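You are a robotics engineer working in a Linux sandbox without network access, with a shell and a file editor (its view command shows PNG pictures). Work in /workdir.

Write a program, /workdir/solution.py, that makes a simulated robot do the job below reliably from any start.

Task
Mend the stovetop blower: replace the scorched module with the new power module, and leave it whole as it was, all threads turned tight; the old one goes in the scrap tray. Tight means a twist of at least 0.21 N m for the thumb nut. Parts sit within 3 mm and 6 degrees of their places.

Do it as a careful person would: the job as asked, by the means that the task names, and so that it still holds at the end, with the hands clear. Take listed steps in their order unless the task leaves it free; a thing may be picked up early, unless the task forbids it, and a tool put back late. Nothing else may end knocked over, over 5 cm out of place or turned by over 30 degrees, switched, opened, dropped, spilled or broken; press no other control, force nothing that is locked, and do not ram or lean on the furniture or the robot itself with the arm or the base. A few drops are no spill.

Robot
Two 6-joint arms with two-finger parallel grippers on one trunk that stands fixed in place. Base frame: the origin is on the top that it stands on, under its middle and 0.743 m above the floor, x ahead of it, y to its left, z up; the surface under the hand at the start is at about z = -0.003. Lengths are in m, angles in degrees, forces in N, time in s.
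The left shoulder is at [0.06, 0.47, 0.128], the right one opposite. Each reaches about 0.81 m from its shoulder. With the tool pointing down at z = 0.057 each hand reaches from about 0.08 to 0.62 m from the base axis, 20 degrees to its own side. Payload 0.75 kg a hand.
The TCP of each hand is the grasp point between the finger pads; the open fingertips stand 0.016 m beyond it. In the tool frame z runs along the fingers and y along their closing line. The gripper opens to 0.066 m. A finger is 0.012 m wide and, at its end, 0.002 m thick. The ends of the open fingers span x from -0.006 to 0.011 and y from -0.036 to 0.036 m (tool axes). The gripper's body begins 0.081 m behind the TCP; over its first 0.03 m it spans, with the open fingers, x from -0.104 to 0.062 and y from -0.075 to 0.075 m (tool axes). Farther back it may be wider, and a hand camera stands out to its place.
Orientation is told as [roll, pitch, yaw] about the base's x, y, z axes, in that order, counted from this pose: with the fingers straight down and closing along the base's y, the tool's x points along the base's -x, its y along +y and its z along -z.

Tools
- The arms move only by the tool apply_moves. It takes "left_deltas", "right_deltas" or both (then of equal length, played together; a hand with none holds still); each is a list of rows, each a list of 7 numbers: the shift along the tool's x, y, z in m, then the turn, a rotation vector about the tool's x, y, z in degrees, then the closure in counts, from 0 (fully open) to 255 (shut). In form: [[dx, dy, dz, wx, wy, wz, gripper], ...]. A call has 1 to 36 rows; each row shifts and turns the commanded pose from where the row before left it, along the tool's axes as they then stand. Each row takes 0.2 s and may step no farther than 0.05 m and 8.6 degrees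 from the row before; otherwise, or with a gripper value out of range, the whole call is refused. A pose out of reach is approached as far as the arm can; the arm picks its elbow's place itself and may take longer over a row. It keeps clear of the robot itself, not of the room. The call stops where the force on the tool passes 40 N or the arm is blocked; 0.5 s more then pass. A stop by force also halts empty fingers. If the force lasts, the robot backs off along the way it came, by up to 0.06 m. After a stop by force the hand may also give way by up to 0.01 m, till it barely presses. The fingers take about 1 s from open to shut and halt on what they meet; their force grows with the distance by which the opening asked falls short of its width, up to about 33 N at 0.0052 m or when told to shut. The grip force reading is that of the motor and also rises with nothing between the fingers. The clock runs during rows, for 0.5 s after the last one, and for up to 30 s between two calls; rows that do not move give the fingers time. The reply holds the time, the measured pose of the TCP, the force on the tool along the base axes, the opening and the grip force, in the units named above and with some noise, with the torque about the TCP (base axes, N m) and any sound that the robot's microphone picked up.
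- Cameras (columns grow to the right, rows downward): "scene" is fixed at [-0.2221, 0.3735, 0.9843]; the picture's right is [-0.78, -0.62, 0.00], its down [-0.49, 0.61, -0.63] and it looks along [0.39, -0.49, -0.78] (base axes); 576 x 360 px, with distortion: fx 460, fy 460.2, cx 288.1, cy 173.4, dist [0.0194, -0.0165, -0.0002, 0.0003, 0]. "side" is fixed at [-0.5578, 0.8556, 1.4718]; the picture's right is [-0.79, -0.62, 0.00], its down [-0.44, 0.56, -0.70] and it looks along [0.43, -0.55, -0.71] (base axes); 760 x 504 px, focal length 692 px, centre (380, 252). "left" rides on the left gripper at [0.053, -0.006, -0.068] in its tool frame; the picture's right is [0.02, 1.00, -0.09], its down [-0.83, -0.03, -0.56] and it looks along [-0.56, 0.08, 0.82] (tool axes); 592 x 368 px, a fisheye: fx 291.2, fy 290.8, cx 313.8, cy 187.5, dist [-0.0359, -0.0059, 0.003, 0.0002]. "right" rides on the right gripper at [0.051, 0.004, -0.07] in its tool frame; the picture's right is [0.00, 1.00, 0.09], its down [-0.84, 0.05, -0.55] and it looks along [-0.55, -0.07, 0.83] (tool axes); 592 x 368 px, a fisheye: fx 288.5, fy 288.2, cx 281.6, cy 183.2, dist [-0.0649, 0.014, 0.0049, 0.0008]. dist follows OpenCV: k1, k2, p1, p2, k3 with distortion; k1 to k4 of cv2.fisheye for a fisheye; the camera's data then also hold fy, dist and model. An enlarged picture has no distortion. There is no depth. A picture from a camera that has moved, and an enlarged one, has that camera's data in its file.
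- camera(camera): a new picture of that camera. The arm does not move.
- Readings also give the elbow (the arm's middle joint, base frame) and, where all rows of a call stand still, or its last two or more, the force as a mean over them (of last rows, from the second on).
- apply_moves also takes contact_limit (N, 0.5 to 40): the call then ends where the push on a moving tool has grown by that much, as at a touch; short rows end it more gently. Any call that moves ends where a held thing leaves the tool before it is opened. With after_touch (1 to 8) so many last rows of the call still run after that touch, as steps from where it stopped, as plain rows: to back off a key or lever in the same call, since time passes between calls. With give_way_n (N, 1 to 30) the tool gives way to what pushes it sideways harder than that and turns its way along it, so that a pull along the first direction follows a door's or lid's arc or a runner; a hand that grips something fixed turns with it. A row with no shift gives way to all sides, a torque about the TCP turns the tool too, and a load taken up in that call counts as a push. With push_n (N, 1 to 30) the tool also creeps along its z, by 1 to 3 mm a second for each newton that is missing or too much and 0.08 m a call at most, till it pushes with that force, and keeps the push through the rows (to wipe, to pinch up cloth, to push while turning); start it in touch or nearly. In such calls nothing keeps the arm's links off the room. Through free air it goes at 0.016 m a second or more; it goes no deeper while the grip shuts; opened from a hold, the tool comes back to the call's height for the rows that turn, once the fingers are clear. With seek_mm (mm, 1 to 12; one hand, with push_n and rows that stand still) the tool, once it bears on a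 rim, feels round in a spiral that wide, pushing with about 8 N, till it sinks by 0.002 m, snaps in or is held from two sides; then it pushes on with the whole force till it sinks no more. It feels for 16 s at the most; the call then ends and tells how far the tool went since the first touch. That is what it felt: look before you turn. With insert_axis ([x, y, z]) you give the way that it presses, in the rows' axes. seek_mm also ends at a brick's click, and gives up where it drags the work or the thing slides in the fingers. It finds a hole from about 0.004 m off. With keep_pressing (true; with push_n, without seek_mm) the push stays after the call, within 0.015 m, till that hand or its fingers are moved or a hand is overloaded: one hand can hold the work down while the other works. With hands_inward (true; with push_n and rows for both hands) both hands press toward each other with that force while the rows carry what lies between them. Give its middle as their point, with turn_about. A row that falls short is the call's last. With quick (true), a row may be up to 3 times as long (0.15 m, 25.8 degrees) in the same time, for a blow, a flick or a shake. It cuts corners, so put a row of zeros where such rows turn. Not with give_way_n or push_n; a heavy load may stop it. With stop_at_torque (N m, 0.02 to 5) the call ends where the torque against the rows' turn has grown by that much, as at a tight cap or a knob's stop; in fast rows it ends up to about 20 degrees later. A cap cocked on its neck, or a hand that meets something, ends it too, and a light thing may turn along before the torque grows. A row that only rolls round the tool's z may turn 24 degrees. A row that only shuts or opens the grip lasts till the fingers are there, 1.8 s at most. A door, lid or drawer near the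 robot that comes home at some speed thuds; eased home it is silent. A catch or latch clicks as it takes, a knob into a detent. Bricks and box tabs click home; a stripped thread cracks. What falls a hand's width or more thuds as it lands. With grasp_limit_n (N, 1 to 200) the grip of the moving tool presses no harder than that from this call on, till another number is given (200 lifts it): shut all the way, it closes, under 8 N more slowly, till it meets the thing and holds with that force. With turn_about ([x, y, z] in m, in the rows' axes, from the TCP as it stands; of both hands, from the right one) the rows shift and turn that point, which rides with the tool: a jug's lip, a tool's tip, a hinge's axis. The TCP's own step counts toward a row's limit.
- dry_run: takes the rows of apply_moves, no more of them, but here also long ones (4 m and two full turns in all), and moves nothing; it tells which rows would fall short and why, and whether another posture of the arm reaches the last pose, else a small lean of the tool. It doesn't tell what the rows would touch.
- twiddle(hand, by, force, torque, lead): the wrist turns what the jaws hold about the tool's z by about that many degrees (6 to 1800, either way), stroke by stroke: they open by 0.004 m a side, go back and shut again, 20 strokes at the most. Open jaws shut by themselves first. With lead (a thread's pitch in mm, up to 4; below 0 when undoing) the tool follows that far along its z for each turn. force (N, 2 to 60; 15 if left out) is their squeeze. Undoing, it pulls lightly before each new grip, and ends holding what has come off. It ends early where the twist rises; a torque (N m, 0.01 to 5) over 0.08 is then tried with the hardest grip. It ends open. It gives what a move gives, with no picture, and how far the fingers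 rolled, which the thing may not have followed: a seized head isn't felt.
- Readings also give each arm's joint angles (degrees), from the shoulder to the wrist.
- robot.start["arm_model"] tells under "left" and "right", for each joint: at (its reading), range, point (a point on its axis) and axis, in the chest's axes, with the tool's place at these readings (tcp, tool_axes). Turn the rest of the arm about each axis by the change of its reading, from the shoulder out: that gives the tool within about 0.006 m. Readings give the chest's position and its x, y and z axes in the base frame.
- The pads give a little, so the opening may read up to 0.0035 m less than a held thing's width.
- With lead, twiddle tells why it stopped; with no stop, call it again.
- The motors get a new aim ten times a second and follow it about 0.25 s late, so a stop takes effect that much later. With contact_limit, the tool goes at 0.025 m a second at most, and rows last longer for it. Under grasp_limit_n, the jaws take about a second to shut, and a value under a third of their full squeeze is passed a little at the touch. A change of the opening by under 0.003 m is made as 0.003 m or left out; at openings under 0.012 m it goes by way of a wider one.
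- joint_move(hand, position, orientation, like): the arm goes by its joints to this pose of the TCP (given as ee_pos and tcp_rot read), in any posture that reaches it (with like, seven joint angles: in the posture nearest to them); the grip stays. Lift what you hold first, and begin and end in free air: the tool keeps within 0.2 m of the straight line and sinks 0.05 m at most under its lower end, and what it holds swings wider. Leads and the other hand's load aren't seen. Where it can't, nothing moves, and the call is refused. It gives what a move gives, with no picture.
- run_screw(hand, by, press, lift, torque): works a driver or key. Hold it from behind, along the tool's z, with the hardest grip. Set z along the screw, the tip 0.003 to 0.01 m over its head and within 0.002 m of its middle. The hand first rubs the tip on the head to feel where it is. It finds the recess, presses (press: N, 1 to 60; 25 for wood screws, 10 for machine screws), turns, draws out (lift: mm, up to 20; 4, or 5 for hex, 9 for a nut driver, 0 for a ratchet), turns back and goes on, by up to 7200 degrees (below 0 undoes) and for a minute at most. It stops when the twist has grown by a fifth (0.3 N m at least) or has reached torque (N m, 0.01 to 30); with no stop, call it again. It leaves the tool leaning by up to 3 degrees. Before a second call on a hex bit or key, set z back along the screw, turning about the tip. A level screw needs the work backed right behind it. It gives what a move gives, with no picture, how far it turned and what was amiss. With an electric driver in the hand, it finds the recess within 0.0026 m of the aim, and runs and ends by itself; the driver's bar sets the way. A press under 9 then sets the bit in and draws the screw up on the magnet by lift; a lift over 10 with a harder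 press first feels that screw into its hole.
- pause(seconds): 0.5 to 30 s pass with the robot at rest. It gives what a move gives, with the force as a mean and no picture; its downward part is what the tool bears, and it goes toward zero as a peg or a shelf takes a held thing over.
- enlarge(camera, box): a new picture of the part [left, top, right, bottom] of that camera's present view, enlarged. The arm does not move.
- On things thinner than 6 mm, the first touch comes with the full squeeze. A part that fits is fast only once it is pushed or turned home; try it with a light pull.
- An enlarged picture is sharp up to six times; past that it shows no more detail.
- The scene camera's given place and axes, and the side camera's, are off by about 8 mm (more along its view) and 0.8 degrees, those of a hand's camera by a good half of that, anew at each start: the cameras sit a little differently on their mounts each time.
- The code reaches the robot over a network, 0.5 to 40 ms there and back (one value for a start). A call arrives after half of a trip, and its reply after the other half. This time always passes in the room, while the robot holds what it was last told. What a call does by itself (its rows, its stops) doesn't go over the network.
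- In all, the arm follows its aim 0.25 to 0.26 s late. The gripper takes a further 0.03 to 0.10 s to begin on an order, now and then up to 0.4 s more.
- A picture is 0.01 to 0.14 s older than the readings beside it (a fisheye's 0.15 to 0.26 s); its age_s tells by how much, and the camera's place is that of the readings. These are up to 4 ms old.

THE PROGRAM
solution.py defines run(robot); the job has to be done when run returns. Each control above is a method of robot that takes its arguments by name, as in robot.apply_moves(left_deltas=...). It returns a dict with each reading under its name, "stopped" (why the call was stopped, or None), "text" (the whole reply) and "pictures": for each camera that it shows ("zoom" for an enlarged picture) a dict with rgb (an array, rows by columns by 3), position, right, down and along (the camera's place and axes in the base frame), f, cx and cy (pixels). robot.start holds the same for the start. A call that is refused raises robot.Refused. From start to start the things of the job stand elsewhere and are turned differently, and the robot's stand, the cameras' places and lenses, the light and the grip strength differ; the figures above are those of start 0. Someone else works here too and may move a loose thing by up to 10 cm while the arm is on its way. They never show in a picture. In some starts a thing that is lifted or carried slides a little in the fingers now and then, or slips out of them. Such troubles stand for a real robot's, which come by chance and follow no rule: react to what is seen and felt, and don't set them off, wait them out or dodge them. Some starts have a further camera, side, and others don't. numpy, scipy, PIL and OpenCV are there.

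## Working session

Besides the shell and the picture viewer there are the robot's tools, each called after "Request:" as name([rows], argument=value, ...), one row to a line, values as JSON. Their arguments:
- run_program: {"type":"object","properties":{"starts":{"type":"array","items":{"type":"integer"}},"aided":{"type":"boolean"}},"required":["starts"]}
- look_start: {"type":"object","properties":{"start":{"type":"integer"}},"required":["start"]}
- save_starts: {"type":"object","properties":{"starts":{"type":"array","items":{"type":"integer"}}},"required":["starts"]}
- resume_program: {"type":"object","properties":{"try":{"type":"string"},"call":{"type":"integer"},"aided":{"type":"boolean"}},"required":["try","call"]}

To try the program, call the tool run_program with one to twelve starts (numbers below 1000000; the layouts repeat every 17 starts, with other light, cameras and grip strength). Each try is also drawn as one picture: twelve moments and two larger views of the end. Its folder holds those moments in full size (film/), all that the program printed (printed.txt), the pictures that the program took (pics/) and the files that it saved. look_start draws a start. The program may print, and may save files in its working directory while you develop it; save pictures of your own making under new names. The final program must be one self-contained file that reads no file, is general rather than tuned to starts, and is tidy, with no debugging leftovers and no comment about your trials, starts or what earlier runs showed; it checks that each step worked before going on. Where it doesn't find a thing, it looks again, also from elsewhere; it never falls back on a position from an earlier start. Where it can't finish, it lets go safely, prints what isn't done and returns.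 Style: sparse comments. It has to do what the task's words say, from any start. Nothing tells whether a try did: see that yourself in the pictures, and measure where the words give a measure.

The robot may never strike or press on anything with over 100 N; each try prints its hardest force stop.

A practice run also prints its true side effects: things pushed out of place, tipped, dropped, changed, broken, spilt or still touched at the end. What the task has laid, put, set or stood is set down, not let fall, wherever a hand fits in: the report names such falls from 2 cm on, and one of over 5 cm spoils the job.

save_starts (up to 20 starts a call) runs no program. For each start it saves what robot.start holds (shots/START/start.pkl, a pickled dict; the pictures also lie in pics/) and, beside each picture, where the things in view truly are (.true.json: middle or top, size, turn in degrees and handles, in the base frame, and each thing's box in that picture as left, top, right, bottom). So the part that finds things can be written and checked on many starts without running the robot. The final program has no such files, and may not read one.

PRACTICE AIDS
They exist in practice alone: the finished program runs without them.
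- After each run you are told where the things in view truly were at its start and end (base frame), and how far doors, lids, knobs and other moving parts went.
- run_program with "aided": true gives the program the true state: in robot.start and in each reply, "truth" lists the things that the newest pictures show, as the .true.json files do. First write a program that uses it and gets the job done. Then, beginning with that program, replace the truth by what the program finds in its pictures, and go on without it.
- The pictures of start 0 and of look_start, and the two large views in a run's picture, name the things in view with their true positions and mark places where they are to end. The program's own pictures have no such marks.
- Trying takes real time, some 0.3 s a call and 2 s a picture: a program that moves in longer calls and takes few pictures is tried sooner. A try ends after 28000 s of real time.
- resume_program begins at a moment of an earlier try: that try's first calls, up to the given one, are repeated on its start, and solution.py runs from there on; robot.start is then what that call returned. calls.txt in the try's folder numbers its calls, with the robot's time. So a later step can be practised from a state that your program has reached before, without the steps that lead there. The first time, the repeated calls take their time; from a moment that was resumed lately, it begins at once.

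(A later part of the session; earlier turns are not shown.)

View /workdir/pics/m.png

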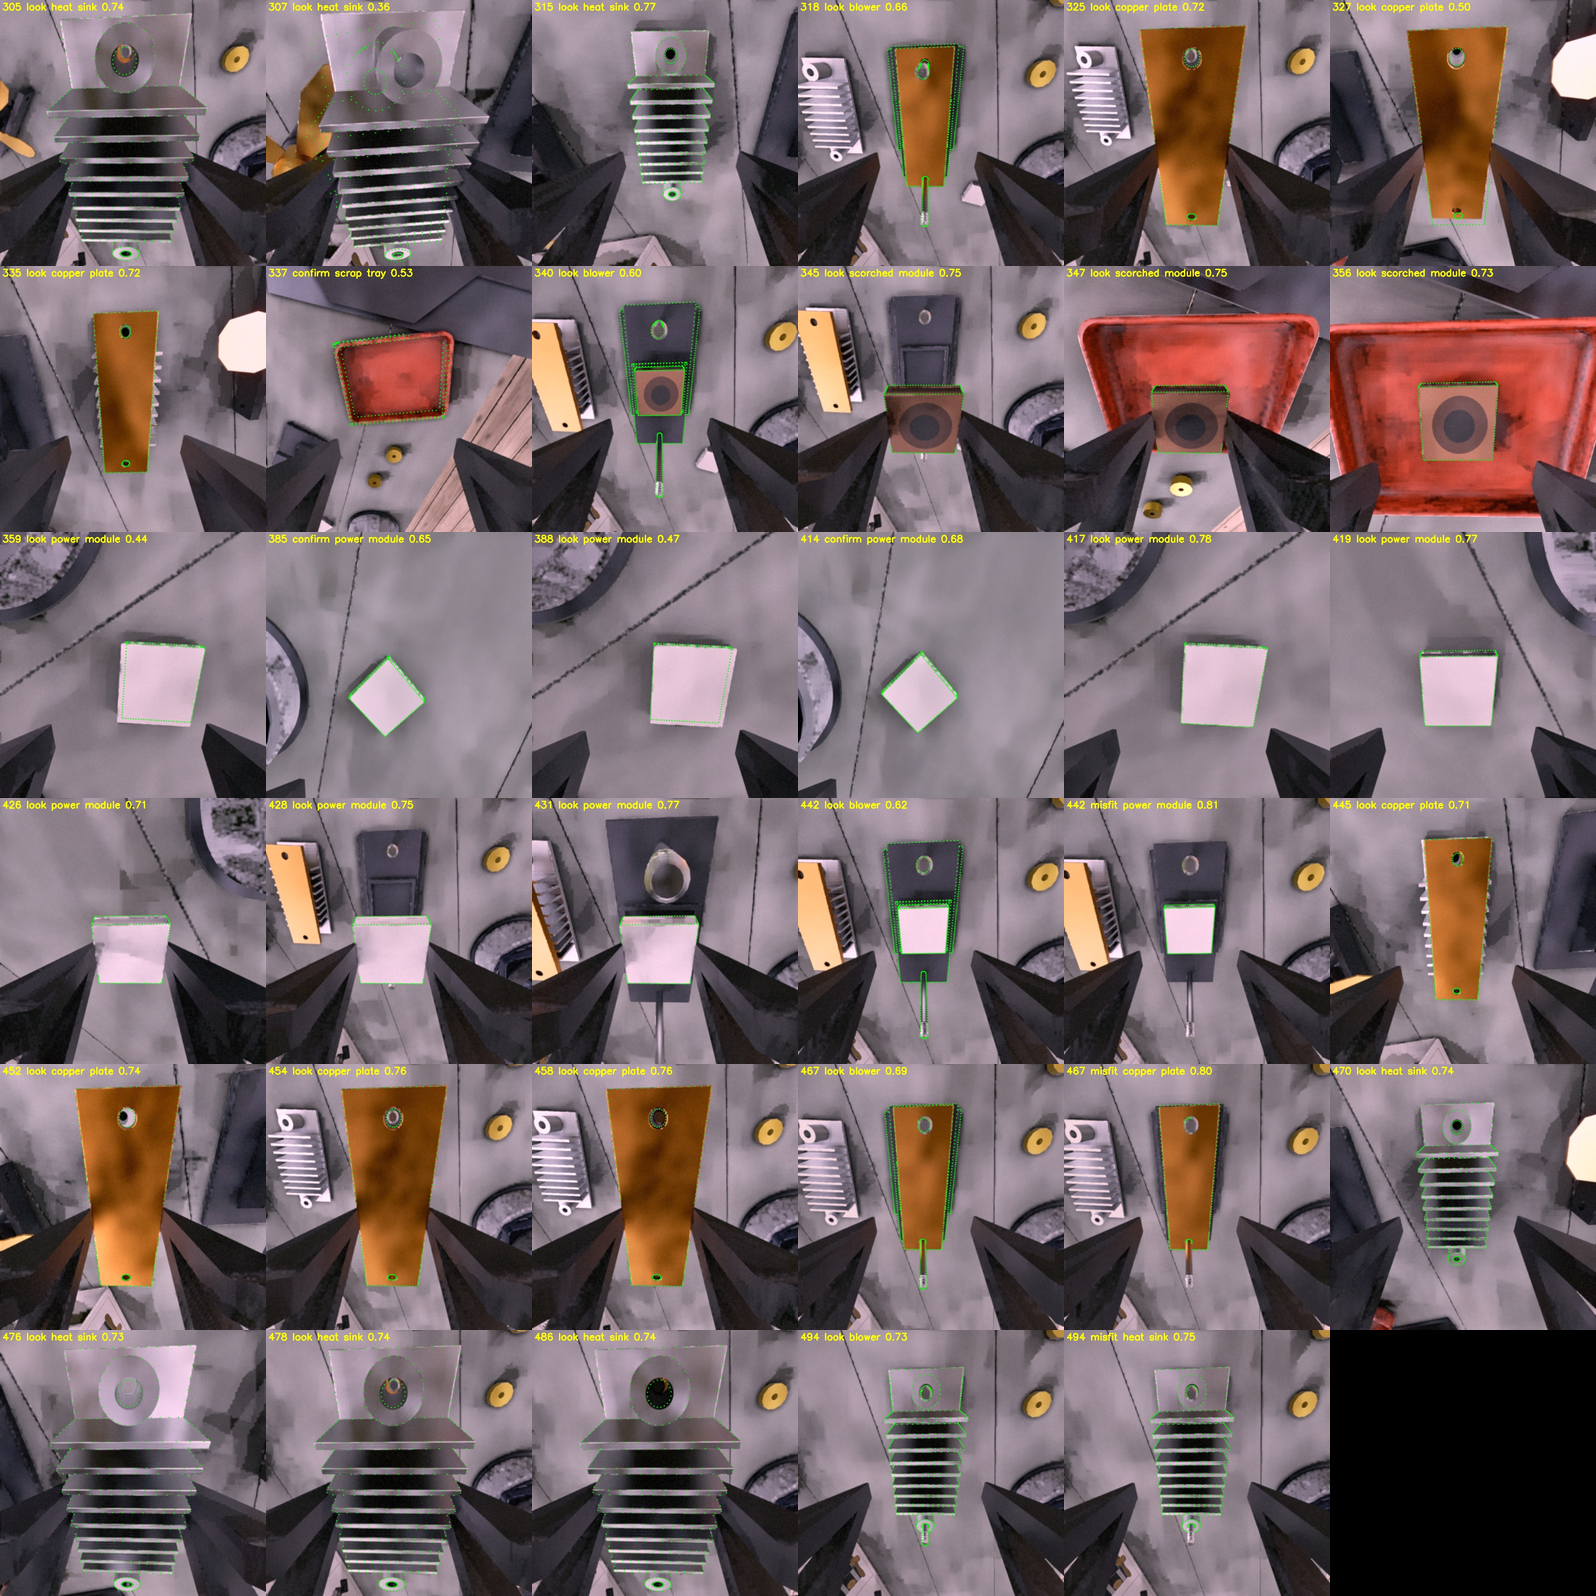

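```bash
cd /workdir && ls dev dev/parts && wc -l dev/parts/* && ls runs
```

```text
dev:
__pycache__
base0.py
cal.pkl
cal0.py
collect.py
debug.py
debug0.py
dims.py
errfit.py
exp.py
geo.py
kin.py
last.py
lay.py
nut0.py
off.py
parts
plan.py
planall.sh
plot.py
sfm.py
sub.py
t.py

dev/parts:
1_geometry.py
2_models.py
3_vision.py
4_arm.py
5_bench.py
6_survey.py
7_look.py
8_work.py
9_job.py
  158 dev/parts/1_geometry.py
   64 dev/parts/2_models.py
  181 dev/parts/3_vision.py
  216 dev/parts/4_arm.py
  131 dev/parts/5_bench.py
  101 dev/parts/6_survey.py
  132 dev/parts/7_look.py
  353 dev/parts/8_work.py
   90 dev/parts/9_job.py
 1426 total
002_start8
003_start8
004_start0
005_start3
006_start3
007_start3
008_start3
009_start3
010_start3
011_start3
012_start3
013_start3
014_start3
015_start3
016_start3
017_start3
018_start3
019_start3
020_start3
021_start17
021_start23
021_start28
021_start31
022_start18
022_start19
022_start21
022_start22
022_start24
022_start25
022_start26
022_start27
022_start29
022_start30
022_start32
022_start33
023_start34
023_start35
023_start36
023_start40
023_start44
023_start45
023_start46
023_start48
024_start54
024_start55
024_start62
024_start66
025_start54
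025_start55
025_start62
025_start66
```

```bash
cd /workdir && cat dev/parts/1_geometry.py dev/parts/2_models.py dev/parts/3_vision.py
```

```text
"""Mend the stovetop blower: strip it down, swap its module, and build it up again."""
import itertools

import cv2
import numpy as np
from scipy.optimize import least_squares
from scipy.spatial import ConvexHull
from scipy.spatial.transform import Rotation

MM = 0.001
DEG = np.pi / 180


class Trouble(Exception):
    """A step that could not be done."""


# ---------------------------------------------------------------- poses

def pose(position=(0, 0, 0), rotation=None):
    T = np.eye(4)
    T[:3, 3] = position
    if rotation is not None:
        T[:3, :3] = rotation
    return T


def shift(x=0.0, y=0.0, z=0.0):
    return pose((x, y, z))


def turn(x=0.0, y=0.0, z=0.0):
    return pose(rotation=cv2.Rodrigues(np.array([x, y, z], float) * DEG)[0])


def inverse(T):
    return np.linalg.inv(T)


def apply(T, points):
    return np.asarray(points) @ T[:3, :3].T + T[:3, 3]


def nudge(T, step):
    """Shifts T and turns it about its own origin, both along the outer axes."""
    return pose(T[:3, 3] + step[:3], turn(*step[3:6])[:3, :3] @ T[:3, :3])


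def offset(A, B):
    """The step that nudges A into B."""
    swing = Rotation.from_matrix(B[:3, :3] @ A[:3, :3].T).as_rotvec(degrees=True)
    return np.r_[B[:3, 3] - A[:3, 3], swing]


def raised(T, height):
    return shift(z=height) @ T


def heading(vector):
    return np.arctan2(vector[1], vector[0]) / DEG


def length(vectors):
    return np.linalg.norm(vectors, axis=-1)


def unit(vectors):
    return vectors / (length(vectors)[..., None] + 1e-12)


# ---------------------------------------------------------------- shapes

def block(xs, ys, zs):
    return np.array(list(itertools.product(xs, ys, zs)), float)


def drum(x, y, radius, zs, sides=24):
    angles = np.arange(sides) * 2 * np.pi / sides
    return np.array([(x + radius * np.cos(a), y + radius * np.sin(a), z) for z in zs for a in angles])


def stitches(a, b, normal, other, spacing):
    """Rows of point, tangent and the two face normals along one edge."""
    count = max(1, round(length(b - a) / spacing))
    return [np.r_[a + (b - a) * (k + 0.5) / count, unit(b - a), normal, other] for k in range(count)]


class Shape:
    """Convex solids, with points along their edges."""

    def __init__(self, solids, edges):
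        self.solids, self.edges = solids, edges
        self.corners = np.vstack([corners for _, corners in solids])
        self.low, self.high = self.corners.min(0), self.corners.max(0)
        self.centre, self.radius = (self.low + self.high) / 2, length((self.high - self.low)[:2]) / 2

    @classmethod
    def build(cls, solids, holes=(), scale=1.0, spacing=2.5):
        hulls, edges = [], []
        for corners in solids:
            hull = ConvexHull(corners)
            planes = np.unique(hull.equations.round(5), axis=0)
            hulls.append((planes * [1, 1, 1, scale * MM], corners[hull.vertices] * scale * MM))
            for i, k in np.ndindex(hull.neighbors.shape):
                j = hull.neighbors[i, k]
                normals = hull.equations[[i, j], :3]
                if i < j and normals[0] @ normals[1] < 0.9999:
                    edges += stitches(*corners[np.delete(hull.simplices[i], k)], *normals, spacing)
        for x, y, z, radius in holes:
            rim = drum(x, y, radius, [z], 20)
            for a, b in zip(rim, np.roll(rim, 1, 0)):
                edges += stitches(a, b, (0, 0, 1), (0, 0, 0), spacing)
        edges = np.array(edges)
        edges[:, :3] *= scale * MM
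        return cls(hulls, edges)

    @classmethod
    def union(cls, shapes):
        return cls([s for shape in shapes for s in shape.solids], np.vstack([s.edges for s in shapes]))

    def at(self, T):
        back = inverse(T)
        edges = (self.edges.reshape(-1, 3) @ T[:3, :3].T).reshape(-1, 12)
        edges[:, :3] += T[:3, 3]
        return Shape([(planes @ back, apply(T, corners)) for planes, corners in self.solids], edges)

    def outline(self, eye):
        """Creases that face the eye, and the silhouettes of round faces."""
        points, _, first, second = np.split(self.edges, 4, axis=1)
        facing = [((eye - points) * normal).sum(1) > 0 for normal in (first, second)]
        crease = (first * second).sum(1) < 0.7
        return self.edges[np.where(crease, facing[0] | facing[1], facing[0] ^ facing[1]), :6]

    def hides(self, eye, points, slack=-0.15 * MM):
        hidden = np.zeros(len(points), bool)
        for planes, _ in self.solids:
            rate = (points - eye) @ planes[:, :3].T + 1e-12
            cut = (slack - planes[:, :3] @ eye - planes[:, 3]) / rate
            hidden |= np.where(rate < 0, cut, 0).max(1) < np.where(rate > 0, cut, 1).min(1).clip(max=1)
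        return hidden

    def distance(self, points, limit):
        points = points[((points > self.low - limit) & (points < self.high + limit)).all(1)]
        for planes, corners in self.solids:
            near = ((points > corners.min(0) - limit) & (points < corners.max(0) + limit)).all(1)
            if near.any():
                limit = min(limit, (points[near] @ planes[:, :3].T + planes[:, 3]).max(1).min())
                if limit < 0:
                    break
        return limit

    def clearance(self, others, limit):
        for other in others:
            if limit > 0 and (self.low < other.high + limit).all() and (self.high > other.low - limit).all():
                limit = self.distance(other.edges[:, :3], other.distance(self.edges[:, :3], limit))
        return limit


# ---------------------------------------------------------------- the parts, in mm at scale 1

STUD_X, STUD_TOP = 50, 156.5
SEAT = {"foot": 0, "module": 78, "copper": 90, "sink": 98, "bracket": 136, "nut": 143}
SHAFT = shift(z=24.5) @ turn(x=90)
BLADE = ((9, 4), (25, 11), (48, 16), (65, 12), (71.5, 4))


def seat(kind, scale, x=0):
    return shift(x * scale * MM, 0, SEAT[kind] * scale * MM)


def bores(z):
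    return [(x, 0, z, 3.2) for x in (-STUD_X, STUD_X)]


def propeller(angle):
    blade = np.array([(r, side * w, t) for r, w in BLADE for side in (-1, 1) for t in (-1, 1)])
    blades = [apply(shift(z=37) @ turn(z=angle + 90 * k) @ turn(x=20), blade) for k in range(4)]
    return [apply(SHAFT, solid) for solid in blades + [drum(0, 0, 11, (30, 53.5), 16)]]


def model(kind, scale, angle=0.0):
    studs = (-STUD_X, STUD_X)
    if kind == "foot":
        rims = [block((-23, 23), (s * 21, s * 23), (78, 80)) for s in (-1, 1)]
        solids = [block((-62, 62), (-42, 42), (0, 7.5)), block((-62, 62), (-26, 26), (70, 78))]
        solids += rims + [apply(turn(z=90), rim) for rim in rims]
        solids += [np.vstack([drum(x, 0, 2.5, (78, STUD_TOP - 0.6), 16), drum(x, 0, 1.9, [STUD_TOP], 16)]) for x in studs]
        return Shape.build(solids, (), scale)
    if kind == "module":
        return Shape.build([block((-20, 20), (-20, 20), (0, 12))], (), scale, 1.5)
    if kind == "copper":
        return Shape.build([block((-60, 60), (-20, 20), (0, 8))], bores(8), scale)
    if kind == "sink":
        fins = [block((x - 1.1, x + 1.1), (-25, 25), (5, 38)) for x in np.linspace(-36, 36, 9)]
        tubes = [drum(x, 0, 8, (5, 38)) for x in studs]
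        return Shape.build([block((-62, 62), (-25, 25), (0, 5))] + fins + tubes, bores(38), scale, 4)
    if kind == "bracket":
        solids = [block((-60, 60), (-15, 15), (0, 7)), apply(SHAFT, drum(0, 0, 14.2, (-16, 26)))]
        return Shape.build(solids + propeller(angle), bores(7), scale)
    if kind == "nut":
        return Shape.build([drum(0, 0, 12.8, (5, 15), 36), drum(0, 0, 7, (0, 5))], [(0, 0, 15, 3)], scale)
    walls = [block((-62, 62), (s * 44.5, s * 47.5), (4, 24)) for s in (-1, 1)]
    walls += [block((s * 59, s * 62), (-47.5, 47.5), (4, 24)) for s in (-1, 1)]
    return Shape.build(walls + [block((-62, 62), (-47.5, 47.5), (0, 4))], spacing=5)


FINGER = Shape.build([np.vstack([block((-2.6, 7.8), (0, 1.5), [16.8]), block((-20, 21), (6, 26), [-36]),
                                 block((-27, 27), (8.5, 28), (-55, -72))])], spacing=4)
PALM = Shape.build([block((-20, 20), (-30, 30), (-58, -78)), block((-22, 22), (-75, 75), (-78, -102)),
                    block((40, 64), (-17, 17), (-68, -125)), block((-108, 40), (-23, 23), (-90, -140)),
                    block((-35, 35), (-35, 35), (-100, -230))], spacing=8)
PAD = shift(2.6 * MM, 0, 16.8 * MM)
SLEEVE = Shape.build([drum(0, 0, 42, (-30, 330), 8)], spacing=15)
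POLE = Shape.build([np.vstack([drum(0, 0, 58, (-10, 25), 12), drum(0, 0, 36, [125], 12)]),
                    np.vstack([drum(0, 0, 24, (0, 110), 8), drum(-200, 0, 24, (0, 600), 8)])], spacing=10)
BASES = [Shape.build([block((-90, 190), (y - 110, y + 110), (-10, 25)), drum(60, y, 90, (25, 180), 12)], spacing=15)
         for y in (-470, 470)]


def fingers(gap):
    return Shape.union([FINGER.at(np.diag([1, side, 1, 1.0]) @ shift(y=gap / 2)) for side in (-1, 1)])

# ---------------------------------------------------------------- vision

def camera_pose(picture):
    u, _, v = np.linalg.svd(np.column_stack([picture[k] for k in ("right", "down", "along")]))
    return pose(picture["position"], u @ v)


def pixels(lens, points):
    """Picture places of points that are given in the camera's own axes."""
    if lens.get("model") == "fisheye":
        radius = length(points[..., :2]) + 1e-12
        angle = np.arctan2(radius, points[..., 2]).clip(max=1.4)
        gain = angle * np.polyval([*lens["dist"][::-1], 1], angle ** 2) / radius
    else:
        gain = 1 / points[..., 2].clip(min=1e-4)
    return points[..., :2] * gain[..., None] * [lens["f"], lens.get("fy", lens["f"])] + [lens["cx"], lens["cy"]]


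def sample(image, places):
    return cv2.remap(image, places.astype("f4"), None, cv2.INTER_LINEAR, borderValue=(90, 90, 90))


def tint(colour, image):
    """How well each pixel of a white-balanced plan view has this colour, from 0 to 1."""
    r, g, b = cv2.split(cv2.GaussianBlur(image, (0, 0), 1) + 6)
    warm, red = (r - b) / (r + b), (r - g) / (r + g)
    if colour == "brass":
        return np.clip(np.minimum(warm * 6 - 0.5, 3.6 - red * 8), 0, 1)
    if colour == "red":
        return np.clip(red * 8 - 1.6, 0, 1)
    level = (r + g + b) / 3
    level = level / (cv2.medianBlur((level / 2).clip(0, 255).astype("u1"), 101) * 2.0 + 1)
    if colour == "white":
        return np.clip(np.minimum(level * 5 - 5, 2 - abs(warm) * 8), 0, 1)
    return np.clip(3.2 - level * 3.2, 0, 1)


class View:
    """A hand camera's picture, with the joint angles at which it was taken."""

    def __init__(self, arm, picture):
        self.arm, self.q, self.gap, self.lens = arm, arm.q, arm.gap, picture
        self.mount = inverse(arm.forward(arm.q)) @ camera_pose(picture)
        image = np.asarray(picture["rgb"], "f4") / arm.white
        self.image = cv2.GaussianBlur(image * np.float32(130 / max(np.percentile(image, 80), 15)), (0, 0), 0.8)
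        self.size = np.array(image.shape[1::-1])

    def tool(self, errors=None):
        return self.arm.tool(self.q, errors)

    def camera(self, errors=None):
        return self.tool(errors) @ nudge(self.mount, (self.arm.errors if errors is None else errors)[11:17])

    def shows(self, points, covers=()):
        camera = self.camera()
        local = apply(inverse(camera), points)
        places = pixels(self.lens, local)
        shown = (places > 4).all(1) & (places < self.size - 5).all(1) & (unit(local)[:, 2] > 0.55)
        shown[shown] = ~fingers(self.gap).at(self.tool()).hides(camera[:3, 3], points[shown], self.arm.doubt)
        for cover in covers:
            shown[shown] = ~cover.hides(camera[:3, 3], points[shown])
        return shown

    def edges(self, shape, T, covers=()):
        """The shape's edge points and tangents that this picture can show."""
        edges = shape.outline(apply(inverse(T), self.camera()[:3, 3]))
        return edges[self.shows(apply(T, edges[:, :3]), [shape.at(T), *covers])]

    def trace(self, edges, relative, reach):
        """Seeks each edge across its direction; gives the places found, the normals and the strengths."""
        if not len(edges):
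            return np.zeros((0, 2)), np.zeros((0, 2)), np.zeros(0)
        places = pixels(self.lens, apply(relative, edges[:, :3]))
        along = unit(pixels(self.lens, apply(relative, edges[:, :3] + 1e-5 * edges[:, 3:])) - places)
        across = along[:, ::-1] * [1, -1]
        steps = np.arange(-reach - 2, reach + 3)
        line = places[:, None] + steps[:, None] * across[:, None]
        strips = [sample(self.image, line + k * along[:, None]) for k in (-2, 0, 2)]
        profile = sum(strips) / 3
        slope = length(profile[:, 2:] - profile[:, :-2])
        before, middle, after = slope[:, :-2], slope[:, 1:-1], slope[:, 2:]
        floor = 2.5 + 0.03 * length(profile[:, 2:-2]) + 0.7 * length(strips[2] - strips[0])[:, 2:-2]
        strength = (middle >= before) * (middle > after) * middle ** 2 / (middle ** 2 + floor ** 2)
        best = np.arange(len(edges)), (strength * middle ** 0.3 * np.exp(-(steps[2:-2] / reach) ** 2 * 1.5)).argmax(1)
        fraction = (after - before)[best] / (2 * (2 * middle - before - after)[best].clip(min=1e-3))
        return places + (steps[2:-2][best[1]] + fraction.clip(-0.5, 0.5))[:, None] * across, across, strength[best]

    def agreement(self, shape, T, covers=()):
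        """The share of the shape's edges that the picture has where they should be."""
        edges, relative = self.edges(shape, T, covers), inverse(self.camera()) @ T
        found, _, strength = self.trace(edges, relative, 3)
        miss = length(found - pixels(self.lens, apply(relative, edges[:, :3])))
        return (strength * np.exp(-(miss / 1.8) ** 2)).sum() / (len(edges) + 5)

    def plan(self, centre, half, cell):
        """The picture laid out on the level plane through centre, and that plane's points."""
        steps = np.arange(-half, half + 1) * cell
        grid = np.stack([*np.meshgrid(steps, steps), np.zeros((len(steps),) * 2)], -1) + centre
        camera = self.camera()
        blur = 0.4 * cell * self.lens["f"] / length(camera[:3, 3] - centre)
        image = cv2.GaussianBlur(self.image, (0, 0), blur) if blur > 0.6 else self.image
        return sample(image, pixels(self.lens, apply(inverse(camera), grid))), grid

    def match(self, shape, guesses, radius, covers=(), colour=None, keep=3):
        """Slides each guessed pose over the picture; gives the best (score, pose) pairs."""
        eye, corners = self.camera()[:3, 3], apply(guesses[0], shape.corners)
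        centre = np.r_[guesses[0][:2, 3], np.percentile(corners[:, 2], 60)]
        cell = float(np.clip(length(eye - centre) / 300, 0.5 * MM, MM))
        span = int(radius / cell)
        rim = int((length(corners - centre).max() * 1.2 + 0.01) / cell)
        image, _ = self.plan(centre, span + rim, cell)
        gy, gx = np.gradient(np.log(cv2.GaussianBlur(image, (0, 0), 0.7) + 25), axis=(0, 1))
        field = np.stack([(gx * gx - gy * gy).sum(-1), (2 * gx * gy).sum(-1)], -1)
        field /= (gx * gx + gy * gy).sum(-1)[..., None] + 0.04 ** 2
        hue = tint(colour, image).astype("f4") if colour else None
        results = []
        for T in guesses:
            placed = shape.at(T)
            edges = placed.outline(eye)
            edges = edges[~placed.hides(eye, edges[:, :3])]
            whole = len(edges)
            if radius < 0.06:
                edges = edges[self.shows(edges[:, :3], covers)]
            rays = np.stack([edges[:, :3], edges[:, :3] + 1e-5 * edges[:, 3:]]) - eye
            spots = (eye - centre + rays * (centre - eye)[2] / rays[..., 2:].clip(max=-1e-3))[..., :2] / cell
            spots = spots[:, (abs(spots[0]) < rim - 1).all(1)]
            if spots.shape[1] < 15:
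                continue
            dx, dy = unit(spots[1] - spots[0]).T
            cells = (spots[0] + rim).round().astype("i4")
            stencil = np.zeros((2 * rim + 1, 2 * rim + 1, 2), "f4")
            np.add.at(stencil, (cells[:, 1], cells[:, 0]), np.c_[dy * dy - dx * dx, -2 * dx * dy])
            score = cv2.matchTemplate(field, stencil, cv2.TM_CCORR) / (len(cells) * whole) ** 0.5
            if colour:
                patch = cv2.fillConvexPoly(np.zeros(stencil.shape[:2], "f4"), cv2.convexHull(cells), 1)
                score = (score + 0.1) * cv2.matchTemplate(hue, patch / patch.sum(), cv2.TM_CCORR) ** 2
            for _ in range(keep):
                _, top, _, spot = cv2.minMaxLoc(score)
                results.append((top, shift(*(np.array(spot) - span) * cell) @ T))
                cv2.circle(score, spot, max(5, span // 12), -1, -1)
        return sorted(results, key=lambda result: -result[0])[:keep]


def adjust(sightings, spread, reaches, start=None):
    """Fits values with the given prior spread so that the edges fall on those in the pictures.

    Each sighting is a view, its edges, and their pose in the camera as a function of the values.
    """
    spread = np.array(spread, float)
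    values = np.zeros(len(spread)) if start is None else np.array(start, float)
    for reach in reaches:
        rows, misses, weights = [], [], []
        for view, edges, relative in sightings:
            found, across, strength = view.trace(edges, relative(values), reach)
            trials = values + np.vstack([0 * spread, np.diag(spread) * 1e-3])
            gaps = np.array([((pixels(view.lens, apply(relative(v), edges[:, :3])) - found) * across).sum(1)
                             for v in trials])
            rows.append((gaps[1:] - gaps[0]).T * 1e3)
            misses.append(gaps[0])
            weights.append(strength ** 2 * 100 / (len(edges) + 50))
        rows, misses, weights = np.vstack(rows), np.concatenate(misses), np.concatenate(weights)
        step = np.zeros(len(spread))
        for _ in range(5):
            trust = weights / (1 + ((misses + rows @ step) / (0.45 * reach)) ** 2) ** 2 * (3 / reach) ** 2
            step = -np.linalg.solve(rows.T * trust @ rows + np.eye(len(spread)), rows.T * trust @ misses + values / spread)
        values = values + step * spread
    return values


def refine(views, shape, T, spread, covers=(), reaches=(8, 5, 3, 3, 3)):
    """The pose near T at which the shape fits the views, and how well it fits."""
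    sightings = [(view, view.edges(shape, T, covers), lambda step, back=inverse(view.camera()): back @ nudge(T, step))
                 for view in views]
    fitted = nudge(T, adjust(sightings, spread, reaches))
    return max(view.agreement(shape, fitted, covers) for view in views), fitted


def best_of(results):
    return max(results, key=lambda result: result[0], default=(0.0, None))
```

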